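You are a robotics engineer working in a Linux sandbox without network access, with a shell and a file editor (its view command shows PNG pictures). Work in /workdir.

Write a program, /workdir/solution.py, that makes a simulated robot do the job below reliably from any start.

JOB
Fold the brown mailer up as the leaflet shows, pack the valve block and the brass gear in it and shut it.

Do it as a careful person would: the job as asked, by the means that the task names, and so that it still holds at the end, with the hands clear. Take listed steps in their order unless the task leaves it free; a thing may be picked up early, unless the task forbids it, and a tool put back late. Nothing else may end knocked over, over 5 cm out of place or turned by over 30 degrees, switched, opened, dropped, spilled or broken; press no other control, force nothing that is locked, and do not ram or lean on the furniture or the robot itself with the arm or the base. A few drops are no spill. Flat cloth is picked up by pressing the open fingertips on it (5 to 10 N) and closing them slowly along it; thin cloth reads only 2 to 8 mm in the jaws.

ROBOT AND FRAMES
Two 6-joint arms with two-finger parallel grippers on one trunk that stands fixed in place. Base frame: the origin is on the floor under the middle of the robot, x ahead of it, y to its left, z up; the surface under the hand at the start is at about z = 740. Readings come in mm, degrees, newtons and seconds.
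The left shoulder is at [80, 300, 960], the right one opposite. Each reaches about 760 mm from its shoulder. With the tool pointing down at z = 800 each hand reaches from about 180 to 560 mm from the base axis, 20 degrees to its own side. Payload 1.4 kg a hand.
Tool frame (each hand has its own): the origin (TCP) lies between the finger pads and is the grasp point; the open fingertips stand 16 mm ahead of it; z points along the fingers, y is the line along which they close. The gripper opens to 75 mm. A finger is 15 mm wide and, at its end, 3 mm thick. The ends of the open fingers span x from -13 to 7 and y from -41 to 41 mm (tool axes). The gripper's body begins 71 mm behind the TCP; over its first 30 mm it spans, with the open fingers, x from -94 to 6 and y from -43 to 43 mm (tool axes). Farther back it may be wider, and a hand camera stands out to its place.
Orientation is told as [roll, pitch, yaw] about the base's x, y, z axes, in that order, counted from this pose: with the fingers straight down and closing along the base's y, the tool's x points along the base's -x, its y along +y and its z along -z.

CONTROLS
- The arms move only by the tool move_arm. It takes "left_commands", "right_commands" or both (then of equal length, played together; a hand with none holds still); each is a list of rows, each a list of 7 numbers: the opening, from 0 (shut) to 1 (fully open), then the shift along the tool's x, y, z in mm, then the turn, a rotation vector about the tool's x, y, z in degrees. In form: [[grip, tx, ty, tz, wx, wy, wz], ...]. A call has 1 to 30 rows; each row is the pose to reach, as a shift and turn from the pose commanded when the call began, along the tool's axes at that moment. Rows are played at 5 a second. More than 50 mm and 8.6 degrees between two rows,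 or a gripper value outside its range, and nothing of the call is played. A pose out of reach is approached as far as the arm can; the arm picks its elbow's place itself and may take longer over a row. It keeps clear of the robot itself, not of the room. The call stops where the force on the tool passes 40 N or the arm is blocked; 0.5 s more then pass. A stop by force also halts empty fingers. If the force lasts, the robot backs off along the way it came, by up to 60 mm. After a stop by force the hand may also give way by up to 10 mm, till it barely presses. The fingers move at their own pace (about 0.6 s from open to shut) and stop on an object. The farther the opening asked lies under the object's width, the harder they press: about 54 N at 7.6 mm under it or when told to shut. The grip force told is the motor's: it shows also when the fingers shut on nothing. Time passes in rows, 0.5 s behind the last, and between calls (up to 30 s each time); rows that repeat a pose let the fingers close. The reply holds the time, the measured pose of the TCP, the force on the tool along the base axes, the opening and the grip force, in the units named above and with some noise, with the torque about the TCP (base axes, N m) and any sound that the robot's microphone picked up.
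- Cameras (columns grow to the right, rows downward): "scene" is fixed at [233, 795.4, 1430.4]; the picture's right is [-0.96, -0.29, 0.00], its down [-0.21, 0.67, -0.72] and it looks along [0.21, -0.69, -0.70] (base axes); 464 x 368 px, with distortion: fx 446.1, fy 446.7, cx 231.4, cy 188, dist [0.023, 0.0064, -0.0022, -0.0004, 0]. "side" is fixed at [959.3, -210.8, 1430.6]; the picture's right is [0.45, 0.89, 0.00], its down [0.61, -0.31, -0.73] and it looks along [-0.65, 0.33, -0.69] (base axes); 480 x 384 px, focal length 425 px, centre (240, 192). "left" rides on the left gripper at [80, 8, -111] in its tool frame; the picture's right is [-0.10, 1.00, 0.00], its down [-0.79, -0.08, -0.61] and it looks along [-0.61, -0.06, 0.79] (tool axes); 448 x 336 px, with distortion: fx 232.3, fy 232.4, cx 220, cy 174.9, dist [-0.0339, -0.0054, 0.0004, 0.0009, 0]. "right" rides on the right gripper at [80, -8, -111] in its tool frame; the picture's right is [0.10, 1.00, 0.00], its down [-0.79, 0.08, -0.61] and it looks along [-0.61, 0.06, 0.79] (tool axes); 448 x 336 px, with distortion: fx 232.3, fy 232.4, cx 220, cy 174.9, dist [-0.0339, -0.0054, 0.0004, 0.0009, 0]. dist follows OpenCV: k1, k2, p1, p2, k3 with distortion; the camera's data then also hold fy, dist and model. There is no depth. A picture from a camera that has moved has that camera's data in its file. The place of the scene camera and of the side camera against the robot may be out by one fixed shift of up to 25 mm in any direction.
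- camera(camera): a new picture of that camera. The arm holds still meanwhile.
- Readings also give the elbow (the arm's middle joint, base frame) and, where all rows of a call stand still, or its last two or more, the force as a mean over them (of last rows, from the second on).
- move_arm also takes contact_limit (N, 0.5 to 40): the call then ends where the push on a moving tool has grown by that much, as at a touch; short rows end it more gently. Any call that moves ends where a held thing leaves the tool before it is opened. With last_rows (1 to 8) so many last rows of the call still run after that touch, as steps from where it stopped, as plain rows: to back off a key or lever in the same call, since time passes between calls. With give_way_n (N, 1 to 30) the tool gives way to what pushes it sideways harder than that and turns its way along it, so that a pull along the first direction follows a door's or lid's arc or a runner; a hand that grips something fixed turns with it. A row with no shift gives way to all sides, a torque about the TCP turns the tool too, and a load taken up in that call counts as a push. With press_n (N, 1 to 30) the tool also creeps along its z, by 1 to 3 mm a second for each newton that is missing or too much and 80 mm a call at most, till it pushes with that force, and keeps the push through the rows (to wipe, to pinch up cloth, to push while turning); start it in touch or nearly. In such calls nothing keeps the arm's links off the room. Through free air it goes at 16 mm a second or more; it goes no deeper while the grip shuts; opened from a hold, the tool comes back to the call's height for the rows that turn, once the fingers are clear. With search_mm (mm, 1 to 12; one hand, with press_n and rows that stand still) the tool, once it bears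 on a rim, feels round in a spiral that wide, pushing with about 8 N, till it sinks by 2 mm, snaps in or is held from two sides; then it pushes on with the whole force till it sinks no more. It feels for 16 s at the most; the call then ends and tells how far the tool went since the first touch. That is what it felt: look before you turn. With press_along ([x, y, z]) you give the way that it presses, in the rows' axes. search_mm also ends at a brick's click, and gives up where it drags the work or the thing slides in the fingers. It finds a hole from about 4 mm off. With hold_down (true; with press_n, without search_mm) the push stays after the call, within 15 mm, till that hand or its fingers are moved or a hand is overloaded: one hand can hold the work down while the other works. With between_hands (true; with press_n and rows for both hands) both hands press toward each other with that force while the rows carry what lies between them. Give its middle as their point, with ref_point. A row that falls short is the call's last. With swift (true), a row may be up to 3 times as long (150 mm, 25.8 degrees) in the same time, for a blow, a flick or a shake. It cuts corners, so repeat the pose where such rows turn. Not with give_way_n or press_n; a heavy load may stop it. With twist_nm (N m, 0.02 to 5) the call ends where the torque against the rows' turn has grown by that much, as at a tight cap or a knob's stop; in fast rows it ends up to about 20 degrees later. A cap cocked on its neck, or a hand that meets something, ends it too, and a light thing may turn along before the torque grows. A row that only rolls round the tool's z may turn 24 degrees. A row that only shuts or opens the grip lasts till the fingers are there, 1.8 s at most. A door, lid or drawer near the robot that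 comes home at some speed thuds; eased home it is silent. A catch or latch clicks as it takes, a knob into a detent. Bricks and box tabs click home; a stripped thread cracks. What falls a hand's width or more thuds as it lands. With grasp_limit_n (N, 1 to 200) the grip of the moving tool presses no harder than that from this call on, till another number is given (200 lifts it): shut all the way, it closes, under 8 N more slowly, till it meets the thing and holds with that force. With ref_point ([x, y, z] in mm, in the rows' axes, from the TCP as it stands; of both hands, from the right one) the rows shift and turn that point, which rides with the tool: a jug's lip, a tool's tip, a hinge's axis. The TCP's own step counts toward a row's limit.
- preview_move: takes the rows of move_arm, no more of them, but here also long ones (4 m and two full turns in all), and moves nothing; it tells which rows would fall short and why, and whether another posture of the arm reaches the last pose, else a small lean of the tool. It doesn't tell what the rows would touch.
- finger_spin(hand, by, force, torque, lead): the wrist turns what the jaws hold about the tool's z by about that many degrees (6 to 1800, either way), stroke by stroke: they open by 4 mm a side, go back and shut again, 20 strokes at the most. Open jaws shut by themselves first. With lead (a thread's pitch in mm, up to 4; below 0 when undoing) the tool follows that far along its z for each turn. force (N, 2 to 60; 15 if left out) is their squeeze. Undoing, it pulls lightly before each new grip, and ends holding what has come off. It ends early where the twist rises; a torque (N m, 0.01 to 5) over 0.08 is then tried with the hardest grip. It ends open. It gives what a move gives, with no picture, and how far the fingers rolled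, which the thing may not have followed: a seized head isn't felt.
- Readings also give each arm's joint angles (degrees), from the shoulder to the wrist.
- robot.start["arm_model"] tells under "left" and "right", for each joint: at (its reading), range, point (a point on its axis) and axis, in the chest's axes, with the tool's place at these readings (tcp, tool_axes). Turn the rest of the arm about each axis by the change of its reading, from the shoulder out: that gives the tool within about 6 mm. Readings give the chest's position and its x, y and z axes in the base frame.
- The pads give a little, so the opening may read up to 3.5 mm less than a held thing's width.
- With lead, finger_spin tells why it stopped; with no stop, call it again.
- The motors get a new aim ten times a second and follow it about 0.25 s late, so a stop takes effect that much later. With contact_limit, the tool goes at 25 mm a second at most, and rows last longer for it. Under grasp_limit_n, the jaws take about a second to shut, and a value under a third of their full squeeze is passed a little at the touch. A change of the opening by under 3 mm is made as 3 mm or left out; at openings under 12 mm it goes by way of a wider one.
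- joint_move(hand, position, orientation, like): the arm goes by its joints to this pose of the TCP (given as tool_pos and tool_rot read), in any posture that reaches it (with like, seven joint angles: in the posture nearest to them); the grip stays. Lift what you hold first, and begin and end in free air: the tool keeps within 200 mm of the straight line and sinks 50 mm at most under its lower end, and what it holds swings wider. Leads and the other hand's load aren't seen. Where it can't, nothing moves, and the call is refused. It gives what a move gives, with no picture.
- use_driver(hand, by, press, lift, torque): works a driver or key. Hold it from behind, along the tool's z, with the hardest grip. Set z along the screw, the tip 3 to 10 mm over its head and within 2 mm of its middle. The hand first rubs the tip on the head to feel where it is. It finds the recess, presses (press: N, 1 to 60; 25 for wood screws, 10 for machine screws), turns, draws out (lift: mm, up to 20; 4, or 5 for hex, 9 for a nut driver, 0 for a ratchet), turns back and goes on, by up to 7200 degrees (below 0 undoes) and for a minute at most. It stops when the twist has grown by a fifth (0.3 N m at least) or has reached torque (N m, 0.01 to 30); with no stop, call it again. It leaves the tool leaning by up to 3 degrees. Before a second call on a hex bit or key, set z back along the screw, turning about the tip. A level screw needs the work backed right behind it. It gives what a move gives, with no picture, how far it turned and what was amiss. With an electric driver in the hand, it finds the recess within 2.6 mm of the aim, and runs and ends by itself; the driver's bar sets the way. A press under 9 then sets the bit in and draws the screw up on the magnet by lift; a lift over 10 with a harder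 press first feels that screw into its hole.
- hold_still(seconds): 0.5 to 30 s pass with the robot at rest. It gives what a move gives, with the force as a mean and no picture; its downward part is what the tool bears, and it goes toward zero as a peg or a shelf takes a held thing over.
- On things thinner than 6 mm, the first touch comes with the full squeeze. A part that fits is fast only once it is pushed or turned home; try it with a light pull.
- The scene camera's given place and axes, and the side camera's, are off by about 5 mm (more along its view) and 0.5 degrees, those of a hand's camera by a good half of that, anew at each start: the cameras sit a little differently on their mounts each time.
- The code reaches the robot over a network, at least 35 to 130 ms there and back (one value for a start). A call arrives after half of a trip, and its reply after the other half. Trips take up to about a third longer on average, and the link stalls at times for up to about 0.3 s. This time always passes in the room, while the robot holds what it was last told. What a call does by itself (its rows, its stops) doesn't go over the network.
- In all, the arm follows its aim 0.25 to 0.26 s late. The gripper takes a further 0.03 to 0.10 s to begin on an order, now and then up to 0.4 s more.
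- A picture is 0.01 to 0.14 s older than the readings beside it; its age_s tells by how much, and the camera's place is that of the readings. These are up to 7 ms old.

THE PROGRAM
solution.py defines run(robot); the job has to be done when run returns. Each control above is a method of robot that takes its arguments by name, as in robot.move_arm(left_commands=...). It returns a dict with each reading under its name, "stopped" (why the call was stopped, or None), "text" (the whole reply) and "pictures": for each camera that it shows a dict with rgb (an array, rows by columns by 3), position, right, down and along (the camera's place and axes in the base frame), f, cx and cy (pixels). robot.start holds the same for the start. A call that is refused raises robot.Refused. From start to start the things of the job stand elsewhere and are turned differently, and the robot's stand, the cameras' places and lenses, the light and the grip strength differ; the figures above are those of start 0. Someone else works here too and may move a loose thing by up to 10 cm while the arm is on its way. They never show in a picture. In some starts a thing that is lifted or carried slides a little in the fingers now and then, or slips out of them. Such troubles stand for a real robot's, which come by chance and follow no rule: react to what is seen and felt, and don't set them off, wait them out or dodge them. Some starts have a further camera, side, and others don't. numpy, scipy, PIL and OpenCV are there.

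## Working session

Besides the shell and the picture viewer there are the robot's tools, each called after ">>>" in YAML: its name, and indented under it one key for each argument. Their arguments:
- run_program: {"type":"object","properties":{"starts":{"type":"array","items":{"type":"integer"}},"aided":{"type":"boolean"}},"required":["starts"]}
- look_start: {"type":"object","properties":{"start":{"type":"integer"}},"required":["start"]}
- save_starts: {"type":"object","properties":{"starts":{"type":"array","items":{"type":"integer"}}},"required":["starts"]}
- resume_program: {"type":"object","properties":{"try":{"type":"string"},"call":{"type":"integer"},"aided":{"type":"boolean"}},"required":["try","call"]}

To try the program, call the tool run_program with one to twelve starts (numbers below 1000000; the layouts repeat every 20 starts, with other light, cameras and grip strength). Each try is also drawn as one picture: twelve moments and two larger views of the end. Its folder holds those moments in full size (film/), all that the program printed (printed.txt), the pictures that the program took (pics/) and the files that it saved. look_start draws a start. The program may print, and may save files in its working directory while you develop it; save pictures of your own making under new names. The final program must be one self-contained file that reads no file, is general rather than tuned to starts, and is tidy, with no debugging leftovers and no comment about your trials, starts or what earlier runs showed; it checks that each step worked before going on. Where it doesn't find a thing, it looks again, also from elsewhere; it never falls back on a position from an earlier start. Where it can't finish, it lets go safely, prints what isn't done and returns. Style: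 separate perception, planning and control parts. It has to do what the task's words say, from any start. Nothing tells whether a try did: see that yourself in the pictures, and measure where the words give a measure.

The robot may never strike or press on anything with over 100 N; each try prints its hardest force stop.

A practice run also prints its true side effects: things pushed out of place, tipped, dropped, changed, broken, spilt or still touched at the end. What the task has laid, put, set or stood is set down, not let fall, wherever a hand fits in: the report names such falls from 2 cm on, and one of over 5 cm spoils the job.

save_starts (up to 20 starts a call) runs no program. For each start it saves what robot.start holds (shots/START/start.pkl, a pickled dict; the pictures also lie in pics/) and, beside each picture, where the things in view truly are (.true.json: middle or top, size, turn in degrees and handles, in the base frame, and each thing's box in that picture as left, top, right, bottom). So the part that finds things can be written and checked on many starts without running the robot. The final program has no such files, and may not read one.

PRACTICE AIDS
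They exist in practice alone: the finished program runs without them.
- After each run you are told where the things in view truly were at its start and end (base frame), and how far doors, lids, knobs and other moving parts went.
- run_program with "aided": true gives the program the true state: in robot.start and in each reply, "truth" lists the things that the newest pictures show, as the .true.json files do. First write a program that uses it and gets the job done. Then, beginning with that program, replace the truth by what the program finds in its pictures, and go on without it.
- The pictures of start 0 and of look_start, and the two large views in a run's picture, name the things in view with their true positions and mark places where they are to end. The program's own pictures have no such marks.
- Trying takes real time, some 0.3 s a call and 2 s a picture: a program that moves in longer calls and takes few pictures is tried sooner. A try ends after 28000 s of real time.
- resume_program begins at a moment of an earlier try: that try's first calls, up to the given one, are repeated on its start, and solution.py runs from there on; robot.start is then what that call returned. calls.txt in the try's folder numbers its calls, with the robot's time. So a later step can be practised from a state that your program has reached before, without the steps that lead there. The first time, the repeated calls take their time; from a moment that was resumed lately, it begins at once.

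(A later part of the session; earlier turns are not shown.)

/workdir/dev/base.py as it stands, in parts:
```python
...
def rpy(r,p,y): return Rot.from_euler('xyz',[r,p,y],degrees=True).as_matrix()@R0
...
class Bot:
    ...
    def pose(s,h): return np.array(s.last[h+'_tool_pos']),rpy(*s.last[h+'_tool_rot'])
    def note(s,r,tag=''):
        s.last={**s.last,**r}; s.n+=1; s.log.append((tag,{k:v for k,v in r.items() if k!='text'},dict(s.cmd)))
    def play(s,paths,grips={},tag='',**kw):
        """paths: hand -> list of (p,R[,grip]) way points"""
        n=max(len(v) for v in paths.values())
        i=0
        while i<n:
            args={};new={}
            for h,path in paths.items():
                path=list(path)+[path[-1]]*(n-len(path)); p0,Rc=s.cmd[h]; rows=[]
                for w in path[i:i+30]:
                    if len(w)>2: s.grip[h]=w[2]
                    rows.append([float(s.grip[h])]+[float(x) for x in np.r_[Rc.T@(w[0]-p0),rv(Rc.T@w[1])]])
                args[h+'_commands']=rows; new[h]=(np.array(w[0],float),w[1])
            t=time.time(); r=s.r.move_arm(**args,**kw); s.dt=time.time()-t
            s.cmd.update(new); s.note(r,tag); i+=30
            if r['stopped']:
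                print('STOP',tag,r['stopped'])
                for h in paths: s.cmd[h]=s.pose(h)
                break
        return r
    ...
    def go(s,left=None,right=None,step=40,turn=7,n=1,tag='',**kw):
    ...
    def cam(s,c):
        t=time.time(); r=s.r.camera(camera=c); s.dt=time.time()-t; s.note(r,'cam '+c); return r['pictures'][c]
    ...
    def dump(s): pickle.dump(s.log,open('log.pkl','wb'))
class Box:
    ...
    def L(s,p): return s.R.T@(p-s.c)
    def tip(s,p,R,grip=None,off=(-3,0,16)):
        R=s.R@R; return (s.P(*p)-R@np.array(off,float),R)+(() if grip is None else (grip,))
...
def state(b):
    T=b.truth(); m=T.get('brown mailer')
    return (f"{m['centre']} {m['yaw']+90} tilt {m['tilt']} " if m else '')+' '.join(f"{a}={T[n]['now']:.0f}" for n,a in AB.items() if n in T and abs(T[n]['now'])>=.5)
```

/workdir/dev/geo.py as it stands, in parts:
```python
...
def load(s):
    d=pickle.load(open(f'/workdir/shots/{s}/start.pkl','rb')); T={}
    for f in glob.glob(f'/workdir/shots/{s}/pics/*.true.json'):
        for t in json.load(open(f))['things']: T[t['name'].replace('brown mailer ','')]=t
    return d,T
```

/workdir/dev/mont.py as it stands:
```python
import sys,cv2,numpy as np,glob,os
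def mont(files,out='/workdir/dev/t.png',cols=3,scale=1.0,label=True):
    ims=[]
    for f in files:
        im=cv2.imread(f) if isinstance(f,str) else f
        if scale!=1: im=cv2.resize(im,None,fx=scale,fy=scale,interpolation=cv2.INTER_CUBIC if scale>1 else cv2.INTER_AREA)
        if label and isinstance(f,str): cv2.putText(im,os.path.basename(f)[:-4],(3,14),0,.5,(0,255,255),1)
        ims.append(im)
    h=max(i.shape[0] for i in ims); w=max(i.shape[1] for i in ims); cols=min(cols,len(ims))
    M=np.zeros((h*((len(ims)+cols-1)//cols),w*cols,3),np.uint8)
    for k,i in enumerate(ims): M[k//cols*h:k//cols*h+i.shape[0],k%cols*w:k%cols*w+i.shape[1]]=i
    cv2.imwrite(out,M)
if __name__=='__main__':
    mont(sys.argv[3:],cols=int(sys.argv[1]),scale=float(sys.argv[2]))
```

View /workdir/dev/t.png

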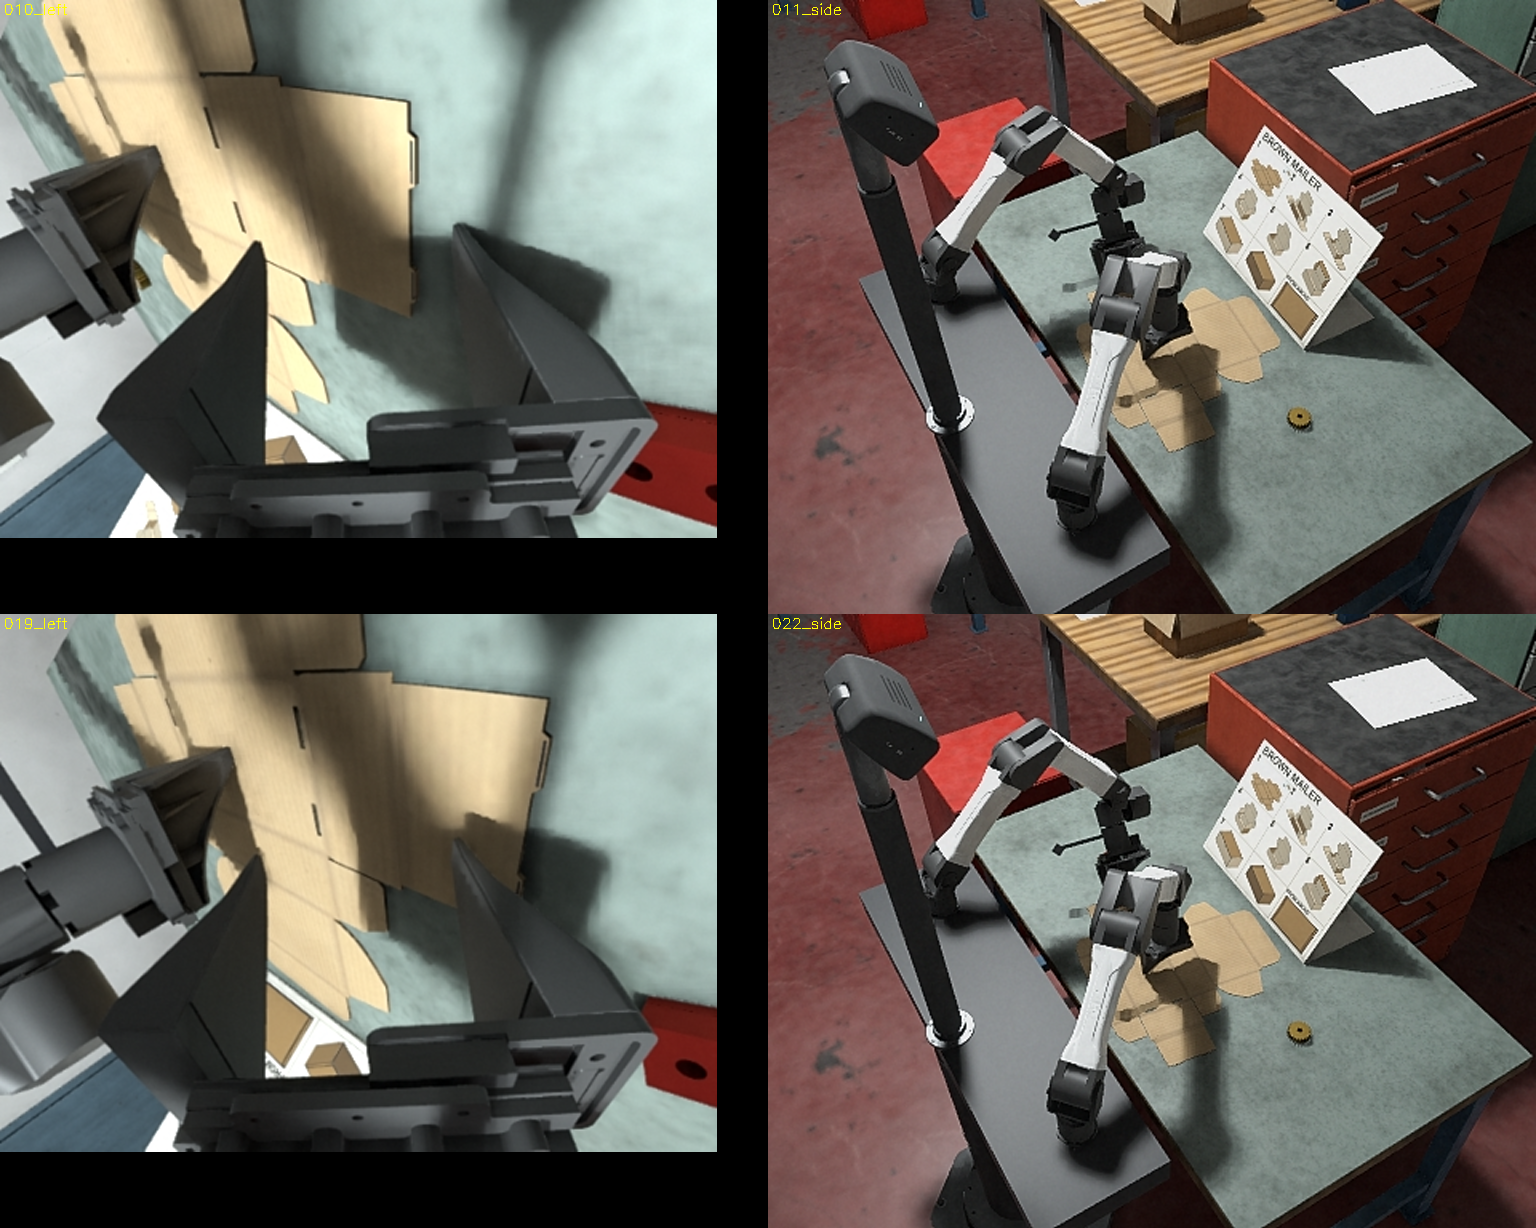

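```bash
cd /workdir; cat >> dev/base.py <<'E'
def tipof(b,B,h,off=(-3,0,16),cmd=False):
    p,R=b.cmd[h] if cmd else b.pose(h); return B.L(p+R@np.array(off,float))
def sh(b,B,h,tag='',off=(-3,0,16)):
    print(f"#{b.n} {tag} {h[0]} tip={tipof(b,B,h,off)} cmd={tipof(b,B,h,off,True)} F={B.R.T@np.array(b.last[h+'_ft_force'])} w={b.last[h+'_gripper_width']} | {state(b)}")
def cs(a): return np.cos(np.radians(a))
def sn(a): return np.sin(np.radians(a))
E
cat > dev/e3.py <<'E'
def run(robot):
    b=Bot(robot); B=Box(b)
    Rr=rpy(0,0,0)
    Rl=rpy(-25,0,0); off=(-3,37.5,16)
    b.go(left=B.tip((0,250,80),Rl,1,off),right=B.tip((0,0,60),Rr,0))
    b.go(right=B.tip((0,0,15),Rr),left=B.tip((0,236,15),Rl,1,off),step=15)
    b.go(right=B.tip((0,0,-4),Rr),left=B.tip((0,236,-2),Rl,1,off),step=5)
    b.cam('scene'); sh(b,B,'left','',off)
    z0=tipof(b,B,'left',off)[2]
    for v in (236,230,226,222,218):
        b.go(left=B.tip((0,v,z0+1),Rl,1,off),n=2); sh(b,B,'left',v,off)
    b.cam('left')
    for z in (3,6,9,12,16,20):
        b.go(left=B.tip((0,218,z0+z),Rl,1,off),n=2); sh(b,B,'left',z,off)
    b.cam('left');b.cam('scene'); print(state(b))
    b.dump()
E
cat dev/base.py dev/e3.py > solution.py
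```

```text
(no output)
```

>>> run_program:
  starts: [17]
  aided: true

```text
start 17: the program ran to its end; ended at 18 s after 18 calls; force stops 0; side effects: mailer is still touched; mailer left inner is still touched; picture: runs/006_start17/film.png
truly, at the start (base frame, mm): brown mailer middle [379.0, 4.0, 741.0], turned -98.0 degrees; valve block middle [484.0, 325.0, 748.0], turned -75.0 degrees; brown mailer inside top [383.0, 3.0, 743.0], turned -98.0 degrees; brass gear middle [558.0, -288.0, 748.0], turned 89.0 degrees; brown mailer right inner wall middle [351.0, -194.0, 741.0], turned to 0.0 degrees (shut 90.0, open 0.0); brown mailer left inner wall middle [406.0, 201.0, 741.0], turned to 0.0 degrees (shut 90.0, open 0.0); brown mailer right wall top middle [356.0, -160.0, 741.0], turned to 0.0 degrees (shut 90.0, open 0.0); brown mailer left wall top middle [402.0, 167.0, 741.0], turned to 0.0 degrees (shut 90.0, open 0.0); brown mailer right outer wall middle [360.0, -125.0, 741.0], turned to -0.0 degrees (shut 90.0, open 0.0); brown mailer right front ear middle [276.0, -103.0, 741.0], turned to -0.0 degrees (shut 90.0, open 0.0); brown mailer left front ear middle [310.0, 135.0, 741.0], turned to -0.0 degrees (shut 90.0, open 0.0)
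truly, at the end (base frame, mm): brown mailer middle [379.0, 4.0, 741.0], turned -98.0 degrees; valve block middle [484.0, 325.0, 748.0], turned -75.0 degrees; brown mailer inside top [383.0, 3.0, 743.0], turned -98.0 degrees; brass gear middle [558.0, -288.0, 748.0], turned 89.0 degrees; brown mailer left inner wall middle [406.0, 200.0, 751.0], turned to 1.9 degrees (shut 90.0, open 0.0); brown mailer left wall top middle [402.0, 167.0, 746.0], turned to 2.2 degrees (shut 90.0, open 0.0); brown mailer left outer wall middle [397.0, 132.0, 744.0], turned to 4.1 degrees (shut 90.0, open 0.0); brown mailer front wall middle [292.0, 16.0, 741.0], turned to 0.0 degrees (shut 90.0, open 0.0); brown mailer back wall middle [466.0, -9.0, 741.0], turned to -0.0 degrees (shut 90.0, open 0.0); brown mailer left front ear middle [310.0, 134.0, 741.0], turned to 0.0 degrees (shut 90.0, open 0.0); brown mailer left back ear middle [481.0, 110.0, 742.0], turned to 0.0 degrees (shut 90.0, open 0.0); brown mailer right outer wall middle [360.0, -125.0, 741.0], turned to 0.0 degrees (shut 90.0, open 0.0); brown mailer right front ear middle [276.0, -103.0, 741.0], turned to 0.0 degrees (shut 90.0, open 0.0); brown mailer right back ear middle [448.0, -127.0, 742.0], turned to 0.0 degrees (shut 90.0, open 0.0); brown mailer right wall top middle [356.0, -160.0, 741.0], turned to -0.0 degrees (shut 90.0, open 0.0); brown mailer lid middle [551.0, -21.0, 741.0], turned to -0.0 degrees (shut 90.0, open 0.0)
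truly, parts that move: brown mailer right inner wall turns from 90 (shut) to 0 (open) degrees: 0 at the start, 0 to 0 on the way, 0 at the end; brown mailer left inner wall turns from 90 (shut) to 0 (open) degrees: 0 at the start, 0 to 1.9 on the way, 1.9 at the end; brown mailer right wall top turns from 90 (shut) to 0 (open) degrees: 0 at the start, 0 to 0 on the way, -0 at the end; brown mailer left wall top turns from 90 (shut) to 0 (open) degrees: 0 at the start, 0 to 2.2 on the way, 2.2 at the end; brown mailer right outer wall turns from 90 (shut) to 0 (open) degrees: -0 at the start, -0 to -0 on the way, 0 at the end; brown mailer right front ear turns from 90 (shut) to 0 (open) degrees: -0 at the start, -0 to -0 on the way, 0 at the end; brown mailer left front ear turns from 90 (shut) to 0 (open) degrees: -0 at the start, -0 to -0 on the way, 0 at the end; brown mailer front wall turns from 90 (shut) to 0 (open) degrees: 0 at the start, 0 to 0 on the way, 0 at the end
#4  l tip=[ -1.  238.2   0.7] cmd=[  0. 236.  -2.] F=[-0.1  0.3  4.6] w=75.1 | [379.0, 4.0, 741.0] -8.0 tilt 0 
#5 236 l tip=[ -1.  238.3   1.2] cmd=[  0.  236.    1.7] F=[2.3 1.5 1.6] w=75.1 | [379.0, 4.0, 741.0] -8.0 tilt 0 
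#6 230 l tip=[ -1.  236.7   1.2] cmd=[ -0.  230.    1.7] F=[2.6 4.8 2.7] w=75.1 | [379.0, 4.0, 741.0] -8.0 tilt 0 
#7 226 l tip=[ -1.  228.5   1.8] cmd=[ -0.  226.    1.7] F=[1.  0.  0.3] w=75.1 | [379.0, 4.0, 741.0] -8.0 tilt 0 
#8 222 l tip=[ -0.2 225.9   1.2] cmd=[ -0.  222.    1.7] F=[1.6 2.  0.6] w=75.1 | [379.0, 4.0, 741.0] -8.0 tilt 0 
#9 218 l tip=[  0.1 225.    1. ] cmd=[ -0.  218.    1.7] F=[3.8 4.  2.8] w=75.1 | [379.0, 4.0, 741.0] -8.0 tilt 0 
#11 3 l tip=[ -0.  225.1   1.2] cmd=[ -0.  218.    3.7] F=[1.3 3.4 1.4] w=75.1 | [379.0, 4.0, 741.0] -8.0 tilt 0 
#12 6 l tip=[ -0.4 225.    3.5] cmd=[ -0.  218.    6.7] F=[ 3.9  3.8 -2.4] w=75.1 | [379.0, 4.0, 741.0] -8.0 tilt 0 lo=1
#13 9 l tip=[ -0.4 224.9   5.8] cmd=[ -0.  218.    9.7] F=[ 3.6  3.8 -2.6] w=75.1 | [379.0, 4.0, 741.0] -8.0 tilt 0 lo=2
#14 12 l tip=[ -0.5 225.1   8.7] cmd=[ -0.  218.   12.7] F=[ 2.4  3.6 -2.4] w=75.1 | [379.0, 4.0, 741.0] -8.0 tilt 0 lo=2 lt=1 li=1
#15 16 l tip=[ -0.1 224.5  11.9] cmd=[ -0.  218.   16.7] F=[-0.7  2.9 -1.8] w=75.1 | [379.0, 4.0, 741.0] -8.0 tilt 0 lo=3 lt=2 li=1
#16 20 l tip=[ -0.5 224.6  15.9] cmd=[ -0.  218.   20.7] F=[-0.6  2.5 -2.8] w=75.1 | [379.0, 4.0, 741.0] -8.0 tilt 0 lo=4 lt=2 li=2
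[379.0, 4.0, 741.0] -8.0 tilt 0 lo=4 lt=2 li=2
```

```bash
cd /workdir; cat > dev/e4.py <<'E'
def run(robot):
    b=Bot(robot); B=Box(b)
    Rr=rpy(0,0,0); u=-82
    Rl=rpy(-30,0,0); off=(-3,37.5,16)
    b.go(left=B.tip((u,170,80),Rl,1,off),right=B.tip((-85,-70,60),Rr,0))
    b.go(right=B.tip((-85,-70,15),Rr),left=B.tip((u,153,15),Rl,1,off),step=15)
    b.go(right=B.tip((-85,-70,-4),Rr),left=B.tip((u,153,-2),Rl,1,off),step=5)
    b.cam('scene'); sh(b,B,'left','',off)
    z0=tipof(b,B,'left',off)[2]
    b.go(left=[B.tip((u,v,z0+1),Rl,1,off) for v in (153,147,142,138,136)],n=2); sh(b,B,'left','',off)
    A=lambda a,r,R=Rl: B.tip((u,95+r*cs(a),z0+1+r*sn(a)),R,1,off)
    for a in (10,20,30,40):
        b.go(left=[A(a-5,41),A(a,41)],n=2); sh(b,B,'left',a,off)
    b.cam('left')
    b.go(left=A(40,70)); sh(b,B,'left','rel',off)
    b.cam('left')
    b.note(robot.hold_still(seconds=10)); print(state(b))
    b.go(left=A(0,70));
    b.go(left=A(0,44),step=5); sh(b,B,'left','under',off)
    b.dump()
E
cat dev/base.py dev/e4.py > solution.py
```

```text
(no output)
```

>>> run_program:
  starts: [17]
  aided: true

```text
start 17: the program ran to its end; ended at 29 s after 15 calls; force stops 0; side effects: mailer front is still touched; mailer left front ear is still touched; picture: runs/007_start17/film.png
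truly, at the start (base frame, mm): brown mailer middle [379.0, 4.0, 741.0], turned -98.0 degrees; valve block middle [484.0, 325.0, 748.0], turned -75.0 degrees; brown mailer inside top [383.0, 3.0, 743.0], turned -98.0 degrees; brass gear middle [558.0, -288.0, 748.0], turned 89.0 degrees; brown mailer right inner wall middle [351.0, -194.0, 741.0], turned to 0.0 degrees (shut 90.0, open 0.0); brown mailer left inner wall middle [406.0, 201.0, 741.0], turned to 0.0 degrees (shut 90.0, open 0.0); brown mailer right wall top middle [356.0, -160.0, 741.0], turned to 0.0 degrees (shut 90.0, open 0.0); brown mailer left wall top middle [402.0, 167.0, 741.0], turned to 0.0 degrees (shut 90.0, open 0.0); brown mailer right outer wall middle [360.0, -125.0, 741.0], turned to -0.0 degrees (shut 90.0, open 0.0); brown mailer right front ear middle [276.0, -103.0, 741.0], turned to -0.0 degrees (shut 90.0, open 0.0); brown mailer left front ear middle [310.0, 135.0, 741.0], turned to -0.0 degrees (shut 90.0, open 0.0)
truly, at the end (base frame, mm): brown mailer middle [379.0, 4.0, 742.0], turned -98.0 degrees; valve block middle [484.0, 325.0, 748.0], turned -75.0 degrees; brown mailer inside top [383.0, 3.0, 743.0], turned -98.0 degrees; brass gear middle [558.0, -288.0, 748.0], turned 89.0 degrees; brown mailer left front ear middle [310.0, 135.0, 742.0], turned to -0.0 degrees (shut 90.0, open 0.0); brown mailer right front ear middle [276.0, -103.0, 742.0], turned to 0.0 degrees (shut 90.0, open 0.0); brown mailer front wall middle [292.0, 16.0, 741.0], turned to -0.0 degrees (shut 90.0, open 0.0); brown mailer left outer wall middle [397.0, 132.0, 742.0], turned to -0.0 degrees (shut 90.0, open 0.0); brown mailer left wall top middle [402.0, 167.0, 742.0], turned to -0.0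 degrees (shut 90.0, open 0.0); brown mailer right outer wall middle [360.0, -125.0, 742.0], turned to 0.0 degrees (shut 90.0, open 0.0); brown mailer left inner wall middle [406.0, 201.0, 742.0], turned to -0.0 degrees (shut 90.0, open 0.0); brown mailer right wall top middle [356.0, -160.0, 742.0], turned to -0.0 degrees (shut 90.0, open 0.0); brown mailer right inner wall middle [351.0, -194.0, 742.0], turned to -0.0 degrees (shut 90.0, open 0.0); brown mailer left back ear middle [481.0, 110.0, 742.0], turned to -0.0 degrees (shut 90.0, open 0.0); brown mailer right back ear middle [448.0, -127.0, 742.0], turned to 0.0 degrees (shut 90.0, open 0.0); brown mailer back wall middle [466.0, -9.0, 742.0], turned to -0.0 degrees (shut 90.0, open 0.0)
truly, parts that move: brown mailer right inner wall turns from 90 (shut) to 0 (open) degrees: 0 at the start, 0 to 0 on the way, -0 at the end; brown mailer left inner wall turns from 90 (shut) to 0 (open) degrees: 0 at the start, 0 to 0 on the way, -0 at the end; brown mailer right wall top turns from 90 (shut) to 0 (open) degrees: 0 at the start, 0 to 0 on the way, -0 at the end; brown mailer left wall top turns from 90 (shut) to 0 (open) degrees: 0 at the start, 0 to 0 on the way, -0 at the end; brown mailer right outer wall turns from 90 (shut) to 0 (open) degrees: -0 at the start, -0 to -0 on the way, 0 at the end; brown mailer right front ear turns from 90 (shut) to 0 (open) degrees: -0 at the start, -0 to -0 on the way, 0 at the end; brown mailer left front ear turns from 90 (shut) to 0 (open) degrees: -0 at the start, -0 to -0 on the way, -0 at the end; brown mailer front wall turns from 90 (shut) to 0 (open) degrees: 0 at the start, 0 to 0 on the way, -0 at the end
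#4  l tip=[-83.8 154.4   1.1] cmd=[-82. 153.  -2.] F=[0.5 1.1 9.5] w=74.8 | [379.0, 4.0, 742.0] -8.0 tilt 0 
#5  l tip=[-84.1 152.1   1. ] cmd=[-82.  136.    2.1] F=[ 3.2  9.5 13. ] w=75.1 | [379.0, 4.0, 742.0] -8.0 tilt 0 
#6 10 l tip=[-81.9 138.5   6.7] cmd=[-82.  135.4   9.2] F=[-0.3  0.4 -2.6] w=75.1 | [379.0, 4.0, 742.0] -8.0 tilt 0 
#7 20 l tip=[-80.7 137.   13.7] cmd=[-82.  133.5  16.1] F=[ 1.8 -0.4 -2.7] w=75.1 | [379.0, 4.0, 742.0] -8.0 tilt 0 
#8 30 l tip=[-80.5 133.5  20. ] cmd=[-82.  130.5  22.6] F=[ 0.5  1.  -1.9] w=75.1 | [379.0, 4.0, 742.0] -8.0 tilt 0 
#9 40 l tip=[-80.9 129.1  26. ] cmd=[-82.  126.4  28.5] F=[ 0.4 -0.2 -2.1] w=75.1 | [379.0, 4.0, 742.0] -8.0 tilt 0 
#11 rel l tip=[-78.1 151.   45.6] cmd=[-82.  148.6  47.1] F=[ 0.   0.5 -1.7] w=75.1 | [379.0, 4.0, 742.0] -8.0 tilt 0 
[379.0, 4.0, 742.0] -8.0 tilt 0 
#15 under l tip=[-83.7 142.8   1.9] cmd=[-82.  139.    2.1] F=[-1.4  2.9  2.2] w=75.1 | [379.0, 4.0, 742.0] -8.0 tilt 0
```

```bash
cd /workdir; cat > dev/e4.py <<'E'
def run(robot):
    b=Bot(robot); B=Box(b)
    Rr=rpy(0,0,0); u=-82
    Rl=rpy(-8,0,0); off=(-3,37.5,16)
    b.go(left=B.tip((u,170,80),Rl,1,off),right=B.tip((-85,-70,60),Rr,0))
    b.go(right=B.tip((-85,-70,15),Rr),left=B.tip((u,153,15),Rl,1,off),step=15)
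    b.go(right=B.tip((-85,-70,-4),Rr),left=B.tip((u,153,-2),Rl,1,off),step=5)
    b.cam('scene'); sh(b,B,'left','',off)
    z0=tipof(b,B,'left',off)[2]
    for v in (153,147,142,138,136): b.go(left=B.tip((u,v,z0+1),Rl,1,off),n=2); sh(b,B,'left','',off)
    A=lambda a,r,R=Rl: B.tip((u,95+r*cs(a),z0+1+r*sn(a)),R,1,off)
    for a in (10,20,30,40):
        b.go(left=A(a,41,rpy(-8-a/2,0,0)),n=3); sh(b,B,'left',a,off)
    b.cam('left')
    b.go(left=A(40,70,rpy(-30,0,0))); sh(b,B,'left','rel',off)
    b.cam('left')
    b.note(robot.hold_still(seconds=10)); print(state(b))
    b.dump()
E
cat dev/base.py dev/e4.py > solution.py
```

```text
(no output)
```

>>> run_program:
  starts: [17]
  aided: true

```text
start 17: the program ran to its end; ended at 28 s after 17 calls; force stops 0; side effects: mailer front is still touched; picture: runs/008_start17/film.png
truly, at the start (base frame, mm): brown mailer middle [379.0, 4.0, 741.0], turned -98.0 degrees; valve block middle [484.0, 325.0, 748.0], turned -75.0 degrees; brown mailer inside top [383.0, 3.0, 743.0], turned -98.0 degrees; brass gear middle [558.0, -288.0, 748.0], turned 89.0 degrees; brown mailer right inner wall middle [351.0, -194.0, 741.0], turned to 0.0 degrees (shut 90.0, open 0.0); brown mailer left inner wall middle [406.0, 201.0, 741.0], turned to 0.0 degrees (shut 90.0, open 0.0); brown mailer right wall top middle [356.0, -160.0, 741.0], turned to 0.0 degrees (shut 90.0, open 0.0); brown mailer left wall top middle [402.0, 167.0, 741.0], turned to 0.0 degrees (shut 90.0, open 0.0); brown mailer right outer wall middle [360.0, -125.0, 741.0], turned to -0.0 degrees (shut 90.0, open 0.0); brown mailer right front ear middle [276.0, -103.0, 741.0], turned to -0.0 degrees (shut 90.0, open 0.0); brown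 mailer left front ear middle [310.0, 135.0, 741.0], turned to -0.0 degrees (shut 90.0, open 0.0)
truly, at the end (base frame, mm): brown mailer middle [379.0, 4.0, 742.0], turned -98.0 degrees; valve block middle [484.0, 325.0, 748.0], turned -75.0 degrees; brown mailer inside top [383.0, 3.0, 743.0], turned -98.0 degrees; brass gear middle [558.0, -288.0, 748.0], turned 89.0 degrees; brown mailer right front ear middle [276.0, -103.0, 742.0], turned to 0.0 degrees (shut 90.0, open 0.0); brown mailer front wall middle [292.0, 16.0, 741.0], turned to -0.0 degrees (shut 90.0, open 0.0); brown mailer left front ear middle [310.0, 135.0, 742.0], turned to 0.3 degrees (shut 90.0, open 0.0); brown mailer right outer wall middle [360.0, -125.0, 742.0], turned to 0.0 degrees (shut 90.0, open 0.0); brown mailer left outer wall middle [397.0, 132.0, 742.0], turned to -0.0 degrees (shut 90.0, open 0.0); brown mailer left wall top middle [402.0, 167.0, 742.0], turned to -0.0 degrees (shut 90.0, open 0.0); brown mailer right wall top middle [356.0, -160.0, 742.0], turned to -0.0 degrees (shut 90.0, open 0.0); brown mailer left inner wall middle [406.0, 201.0, 742.0], turned to -0.0 degrees (shut 90.0, open 0.0); brown mailer right inner wall middle [351.0, -194.0, 742.0], turned to -0.0 degrees (shut 90.0, open 0.0); brown mailer right back ear middle [448.0, -127.0, 742.0], turned to 0.0 degrees (shut 90.0, open 0.0); brown mailer left back ear middle [481.0, 110.0, 742.0], turned to -0.0 degrees (shut 90.0, open 0.0); brown mailer back wall middle [466.0, -9.0, 742.0], turned to -0.0 degrees (shut 90.0, open 0.0)
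truly, parts that move: brown mailer right inner wall turns from 90 (shut) to 0 (open) degrees: 0 at the start, 0 to 0 on the way, -0 at the end; brown mailer left inner wall turns from 90 (shut) to 0 (open) degrees: 0 at the start, 0 to 0 on the way, -0 at the end; brown mailer right wall top turns from 90 (shut) to 0 (open) degrees: 0 at the start, 0 to 0 on the way, -0 at the end; brown mailer left wall top turns from 90 (shut) to 0 (open) degrees: 0 at the start, 0 to 0 on the way, -0 at the end; brown mailer right outer wall turns from 90 (shut) to 0 (open) degrees: -0 at the start, -0 to -0 on the way, 0 at the end; brown mailer right front ear turns from 90 (shut) to 0 (open) degrees: -0 at the start, -0 to -0 on the way, 0 at the end; brown mailer left front ear turns from 90 (shut) to 0 (open) degrees: -0 at the start, -0 to 0.3 on the way, 0.3 at the end; brown mailer front wall turns from 90 (shut) to 0 (open) degrees: 0 at the start, 0 to 0 on the way, -0 at the end
#4  l tip=[-82.5 154.5  -0.1] cmd=[-82. 153.  -2.] F=[-0.3 -0.1  2.8] w=75.1 | [379.0, 4.0, 742.0] -8.0 tilt 0 
#5  l tip=[-82.3 154.6   0.4] cmd=[-82.  153.    0.9] F=[ 3.9 -0.2 -0.2] w=75.1 | [379.0, 4.0, 742.0] -8.0 tilt 0 
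#6  l tip=[-82.1 149.6   0.8] cmd=[-82.  147.    0.9] F=[-2.2  1.  -0.3] w=75.1 | [379.0, 4.0, 742.0] -8.0 tilt 0 
#7  l tip=[-80.2 143.9   1.7] cmd=[-82.  142.    0.9] F=[-1.8  1.5 -0.1] w=75.1 | [379.0, 4.0, 742.0] -8.0 tilt 0 
#8  l tip=[-81.6 141.8   2.2] cmd=[-82.  138.    0.9] F=[-2.4  3.3  0.9] w=75.1 | [379.0, 4.0, 742.0] -8.0 tilt 0 
#9  l tip=[-82.1 141.4   1.4] cmd=[-82.  136.    0.9] F=[-2.6  3.   2.2] w=75.1 | [379.0, 4.0, 742.0] -8.0 tilt 0 
#10 10 l tip=[-82.6 139.2   7.5] cmd=[-82.  135.4   8. ] F=[ 3.4 -1.6 -1.9] w=75.1 | [379.0, 4.0, 742.0] -8.0 tilt 0 
#11 20 l tip=[-83.2 136.2  13.7] cmd=[-82.  133.5  14.9] F=[ 3.9 -2.  -1.3] w=75.1 | [379.0, 4.0, 742.0] -8.0 tilt 0 
#12 30 l tip=[-84.2 132.8  19.2] cmd=[-82.  130.5  21.4] F=[ 3.2 -0.6 -1.8] w=75.1 | [379.0, 4.0, 742.0] -8.0 tilt 0 
#13 40 l tip=[-83.8 129.   25.3] cmd=[-82.  126.4  27.3] F=[ 3.9 -0.4 -1.7] w=75.1 | [379.0, 4.0, 742.0] -8.0 tilt 0 
#15 rel l tip=[-77.6 149.8  41.4] cmd=[-82.  148.6  45.9] F=[ 0.1  0.2 -1.1] w=75.1 | [379.0, 4.0, 742.0] -8.0 tilt 0 
[379.0, 4.0, 742.0] -8.0 tilt 0
```

```bash
cd /workdir; cat > dev/e5.py <<'E'
def run(robot):
    b=Bot(robot); B=Box(b)
    Rr=rpy(0,0,0)
    b.go(left=B.tip((-100,200,150),rpy(0,0,0),0),right=B.tip((-20,-50,60),Rr,1))
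    b.go(right=B.tip((-20,-50,15),Rr),step=15)
    b.go(right=B.tip((-20,-50,-4),Rr),step=5); b.cam('scene'); sh(b,B,'right')
    d=B.R.T@np.array([-100,-40,0])
    b.go(right=B.tip((-20+d[0],-50+d[1],-4),rpy(0,0,-8)),step=8); sh(b,B,'right'); B=Box(b)
    b.cam('scene'); print(state(b))
    # left: shut fingers, tilted, under the front wall
    Rl=rpy(-50,0,0)
    b.go(left=[B.tip((-160,70,60),Rl,0),B.tip((-160,70,-15),Rl,0),B.tip((-100,70,-15),Rl,0)],step=25); sh(b,B,'left')
    b.cam('left')
    A=lambda a,r: B.tip((-56.5-r*cs(a),70,r*sn(a)-3),Rl,0)
    for top in (15,30,50,70,90,110):
        b.go(left=[A(a,48) for a in np.arange(0,top+1,5)]); sh(b,B,'left',top)
        b.go(left=[A(a,48) for a in np.arange(top,-11,-10)]); sh(b,B,'left','rel')
    b.cam('scene')
    b.note(robot.hold_still(seconds=10)); print(state(b))
    b.dump()
E
cat dev/base.py dev/e5.py > solution.py
```

```text
(no output)
```

>>> run_program:
  starts: [18]
  aided: true

```text
start 18: the program ran to its end; ended at 54 s after 22 calls; force stops 0; side effects: none; picture: runs/009_start18/film.png
truly, at the start (base frame, mm): brown mailer middle [430.0, 82.0, 741.0], turned -82.0 degrees; valve block middle [481.0, 479.0, 748.0], turned -95.0 degrees; brown mailer inside top [434.0, 83.0, 743.0], turned -82.0 degrees; brass gear middle [488.0, -265.0, 748.0], turned -96.0 degrees; brown mailer left wall top middle [408.0, 246.0, 741.0], turned to 0.0 degrees (shut 90.0, open 0.0); brown mailer left inner wall middle [403.0, 280.0, 741.0], turned to 0.0 degrees (shut 90.0, open 0.0); brown mailer left outer wall middle [413.0, 211.0, 741.0], turned to -0.0 degrees (shut 90.0, open 0.0); brown mailer left front ear middle [328.0, 189.0, 741.0], turned to -0.0 degrees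 (shut 90.0, open 0.0); brown mailer left back ear middle [500.0, 213.0, 741.0], turned to 0.0 degrees (shut 90.0, open 0.0); brown mailer right front ear middle [360.0, -48.0, 741.0], turned to -0.0 degrees (shut 90.0, open 0.0); brown mailer front wall middle [343.0, 70.0, 741.0], turned to 0.0 degrees (shut 90.0, open 0.0); brown mailer back wall middle [517.0, 94.0, 741.0], turned to -0.0 degrees (shut 90.0, open 0.0); brown mailer right outer wall middle [448.0, -47.0, 741.0], turned to -0.0 degrees (shut 90.0, open 0.0); brown mailer left lid wing middle [588.0, 215.0, 741.0], turned to 0.0 degrees (shut 90.0, open 0.0); brown mailer right wall top middle [452.0, -81.0, 741.0], turned to 0.0 degrees (shut 90.0, open 0.0); brown mailer right inner wall middle [457.0, -115.0, 741.0], turned to 0.0 degrees (shut 90.0, open 0.0)
truly, at the end (base frame, mm): brown mailer middle [380.0, 60.0, 742.0], turned -89.0 degrees; valve block middle [481.0, 479.0, 748.0], turned -95.0 degrees; brown mailer inside top [384.0, 60.0, 743.0], turned -89.0 degrees; brass gear middle [488.0, -265.0, 748.0], turned -96.0 degrees; brown mailer front wall middle [292.0, 58.0, 742.0], turned to 0.0 degrees (shut 90.0, open 0.0); brown mailer right outer wall middle [382.0, -70.0, 742.0], turned to -0.0 degrees (shut 90.0, open 0.0); brown mailer right front ear middle [295.0, -61.0, 742.0], turned to 0.0 degrees (shut 90.0, open 0.0); brown mailer left front ear middle [291.0, 178.0, 742.0], turned to 0.0 degrees (shut 90.0, open 0.0); brown mailer right wall top middle [383.0, -105.0, 742.0], turned to -0.0 degrees (shut 90.0, open 0.0); brown mailer back wall middle [468.0, 61.0, 742.0], turned to -0.0 degrees (shut 90.0, open 0.0); brown mailer right back ear middle [468.0, -59.0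, 742.0], turned to 0.0 degrees (shut 90.0, open 0.0); brown mailer right inner wall middle [383.0, -139.0, 742.0], turned to 0.0 degrees (shut 90.0, open 0.0); brown mailer left outer wall middle [378.0, 190.0, 742.0], turned to -0.0 degrees (shut 90.0, open 0.0); brown mailer left wall top middle [377.0, 225.0, 742.0], turned to 0.0 degrees (shut 90.0, open 0.0); brown mailer left back ear middle [465.0, 181.0, 742.0], turned to 0.0 degrees (shut 90.0, open 0.0); brown mailer left inner wall middle [377.0, 259.0, 742.0], turned to 0.0 degrees (shut 90.0, open 0.0)
truly, parts that move: brown mailer left wall top turns from 90 (shut) to 0 (open) degrees: 0 at the start, 0 to 0 on the way, 0 at the end; brown mailer left inner wall turns from 90 (shut) to 0 (open) degrees: 0 at the start, 0 to 0 on the way, 0 at the end; brown mailer left outer wall turns from 90 (shut) to 0 (open) degrees: -0 at the start, -0 to -0 on the way, -0 at the end; brown mailer left front ear turns from 90 (shut) to 0 (open) degrees: -0 at the start, -0 to -0 on the way, 0 at the end; brown mailer left back ear turns from 90 (shut) to 0 (open) degrees: 0 at the start, 0 to 0 on the way, 0 at the end; brown mailer right front ear turns from 90 (shut) to 0 (open) degrees: -0 at the start, -0 to -0 on the way, 0 at the end; brown mailer front wall turns from 90 (shut) to 0 (open) degrees: 0 at the start, 0 to 0 on the way, 0 at the end; brown mailer back wall turns from 90 (shut) to 0 (open) degrees: -0 at the start, -0 to -0 on the way, -0 at the end
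#4  r tip=[-21.8 -49.9   4.1] cmd=[-20. -50.  -4.] F=[ 5.5  2.3 11.7] w=75.0 | [430.0, 82.0, 741.0] 8.0 tilt 0 
#5  r tip=[-91.7 -66.8   1.7] cmd=[-124.6  -75.7   -4. ] F=[ 8.9  2.  13.5] w=74.8 | [380.0, 60.0, 742.0] 1.0 tilt 0 
[380.0, 60.0, 742.0] 1.0 tilt 0 
#7  l tip=[-160.8   71.8   55. ] cmd=[-100.   70.  -15.] F=[0.2 1.5 1.8] w=0.0 | [380.0, 60.0, 742.0] 1.0 tilt 0 
#9 15 l tip=[-161.2   69.9   77.8] cmd=[-102.9   70.     9.4] F=[ 1.2  0.7 -2.5] w=0.0 | [380.0, 60.0, 742.0] 1.0 tilt 0 
#10 rel l tip=[-165.7   70.8   63.1] cmd=[-104.3   70.    -7.2] F=[0.7 0.5 2.4] w=0.0 | [380.0, 60.0, 742.0] 1.0 tilt 0 
#11 30 l tip=[-156.9   70.5   88.5] cmd=[-98.1  70.   21. ] F=[-0.2 -1.2 -2. ] w=0.0 | [380.0, 60.0, 742.0] 1.0 tilt 0 
#12 rel l tip=[-165.2   70.8   57.6] cmd=[-103.8   70.   -11.3] F=[-0.4  0.9  0.7] w=0.0 | [380.0, 60.0, 742.0] 1.0 tilt 0 
#13 50 l tip=[-145.3   70.6  101.9] cmd=[-87.4  70.   33.8] F=[-1.9 -0.4  0. ] w=0.0 | [380.0, 60.0, 742.0] 1.0 tilt 0 
#14 rel l tip=[-164.2   71.9   59. ] cmd=[-103.8   70.   -11.3] F=[ 0.5 -0.5  1.9] w=0.0 | [380.0, 60.0, 742.0] 1.0 tilt 0 
#15 70 l tip=[-132.3   69.9  110.1] cmd=[-72.9  70.   42.1] F=[-3.8 -1.1  0.4] w=0.0 | [380.0, 60.0, 742.0] 1.0 tilt 0 
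#16 rel l tip=[-165.2   71.    57.8] cmd=[-103.8   70.   -11.3] F=[0.6 0.5 0.6] w=0.0 | [380.0, 60.0, 742.0] 1.0 tilt 0 
#17 90 l tip=[-116.    70.3  113.9] cmd=[-56.5  70.   45. ] F=[-3.  -0.7 -0.1] w=0.0 | [380.0, 60.0, 742.0] 1.0 tilt 0 
#18 rel l tip=[-165.8   70.6   58.4] cmd=[-103.8   70.   -11.3] F=[1.2 1.  2.4] w=0.0 | [380.0, 60.0, 742.0] 1.0 tilt 0 
#19 110 l tip=[-98.5  70.  111.1] cmd=[-40.1  70.   42.1] F=[-3.2 -1.3  1.5] w=0.0 | [380.0, 60.0, 742.0] 1.0 tilt 0 
#20 rel l tip=[-165.2   71.    59.8] cmd=[-103.8   70.   -11.3] F=[-0.4  0.8  1.7] w=0.0 | [380.0, 60.0, 742.0] 1.0 tilt 0 
[380.0, 60.0, 742.0] 1.0 tilt 0
```

```bash
cd /workdir; python3 - <<'E'
import pickle
L=pickle.load(open('runs/009_start18/log.pkl','rb'))
for i in (4,6,8):
    print(i+1,{k:v for k,v in L[i][1].items() if not k.startswith(('left_','right_','chest','truth','pict'))}, L[i][1]['left_joint angles'],L[i][1]['right_joint angles'])
E
python3 dev/mont.py 3 1.3 $(ls runs/009_start18/pics/*.png | tail -3)
```

```text
5 {'stopped': None, 'time': 8.1, "right joints allow a turn about the tool's z of": [70.0, -170.0]} [6.0, 5.4, 0.0, 115.7, 59.3, 90.3, 13.4] [44.0, 45.9, 0.0, 92.3, 34.9, 93.0, 41.9]
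7 {'stopped': None, 'time': 10.6, 'left hand out of reach, approached as far as the arm can': "row 9 (row 9: the arm would meet the robot's body; short by 21.0 mm and 0.0 degrees)", "left joints allow a turn about the tool's z of": [0.0, -90.0]} [9.5, 13.3, 0.0, 156.0, -0.8, 42.1, 15.5] [44.0, 45.8, 0.0, 92.5, 34.7, 93.0, 42.0]
9 {'stopped': None, 'time': 12.1, "left joints allow a turn about the tool's z of": [20.0, -90.0]} [9.9, 5.8, 0.0, 155.7, 5.4, 41.9, 16.1] [44.0, 45.8, 0.0, 92.5, 34.7, 93.1, 42.1]
```

View /workdir/dev/t.png

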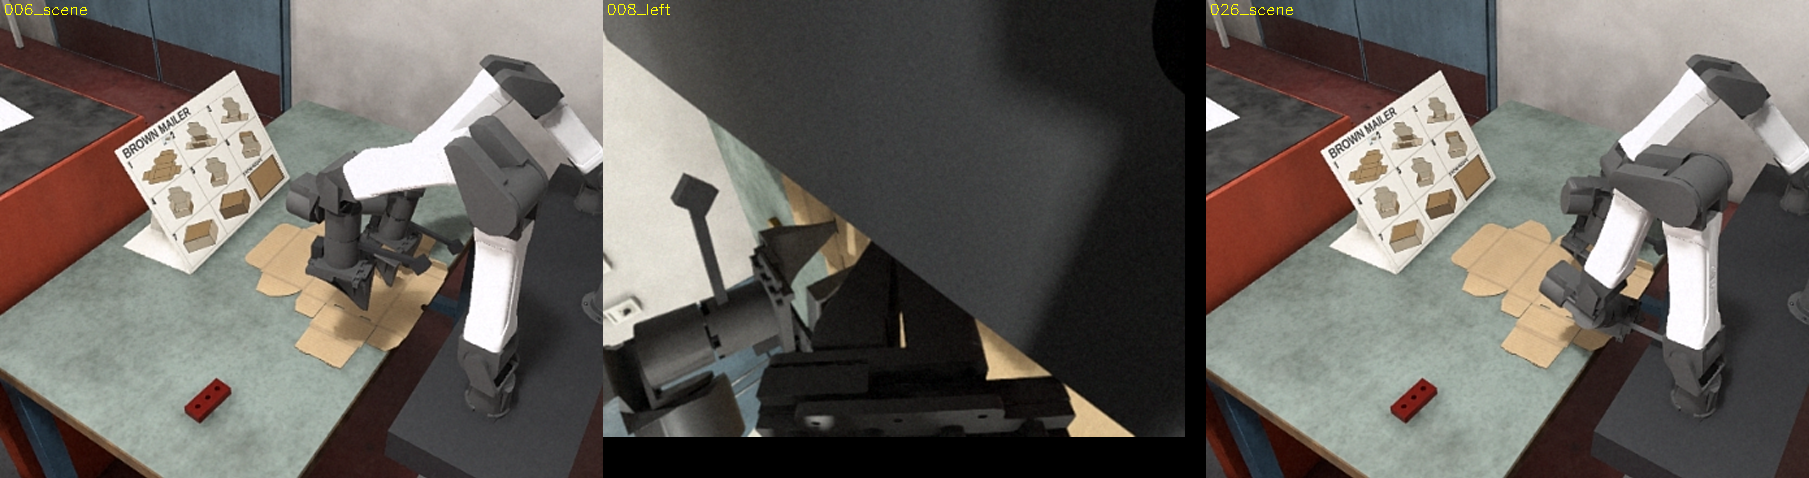

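```bash
cd /workdir; python3 - <<'E'
s=open('dev/base.py').read()
s=s.replace("""            if r['stopped']:
                print('STOP',tag,r['stopped'])""","""            short=[k+str(v) for k,v in r.items() if 'out of reach' in k]
            extra={k:v for k,v in r.items() if not k.startswith(('left','right','chest','truth','pict','text','time','stopped'))}
            if extra: print('EXTRA',extra)
            if r['stopped'] or short:
                print('STOP',tag,r['stopped'],short)""")
open('dev/base.py','w').write(s)
E
cat > dev/e4.py <<'E'
def run(robot):
    b=Bot(robot); B=Box(b)
    Rr=rpy(0,0,0); u=-82
    Rl=rpy(-10,0,0); off=(-3,37.5,16)
    b.go(left=B.tip((u,170,80),Rl,1,off),right=B.tip((-85,-70,60),Rr,0))
    b.go(right=B.tip((-85,-70,15),Rr),left=B.tip((u,147,15),Rl,1,off),step=15)
    b.go(right=B.tip((-85,-70,-8),Rr),left=B.tip((u,147,-3),Rl,1,off),step=5)
    b.cam('scene'); sh(b,B,'left','',off)
    z0=tipof(b,B,'left',off)[2]-1
    for v in (140,135,130,126): b.go(left=B.tip((u,v,z0),Rl,1,off),n=2); sh(b,B,'left','',off)
    b.cam('left')
    A=lambda a,r,R=Rl: B.tip((u,90+r*cs(a),z0+1+r*sn(a)),R,1,off)
    for a in (5,10,15,20,30,40):
        b.go(left=A(a,36),n=3); sh(b,B,'left',a,off)
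    b.cam('left')
    b.go(left=A(40,70,rpy(-30,0,0))); sh(b,B,'left','rel',off)
    b.cam('left')
    b.note(robot.hold_still(seconds=10)); print(state(b))
    b.dump()
E
cat dev/base.py dev/e4.py > solution.py
```

```text
(no output)
```

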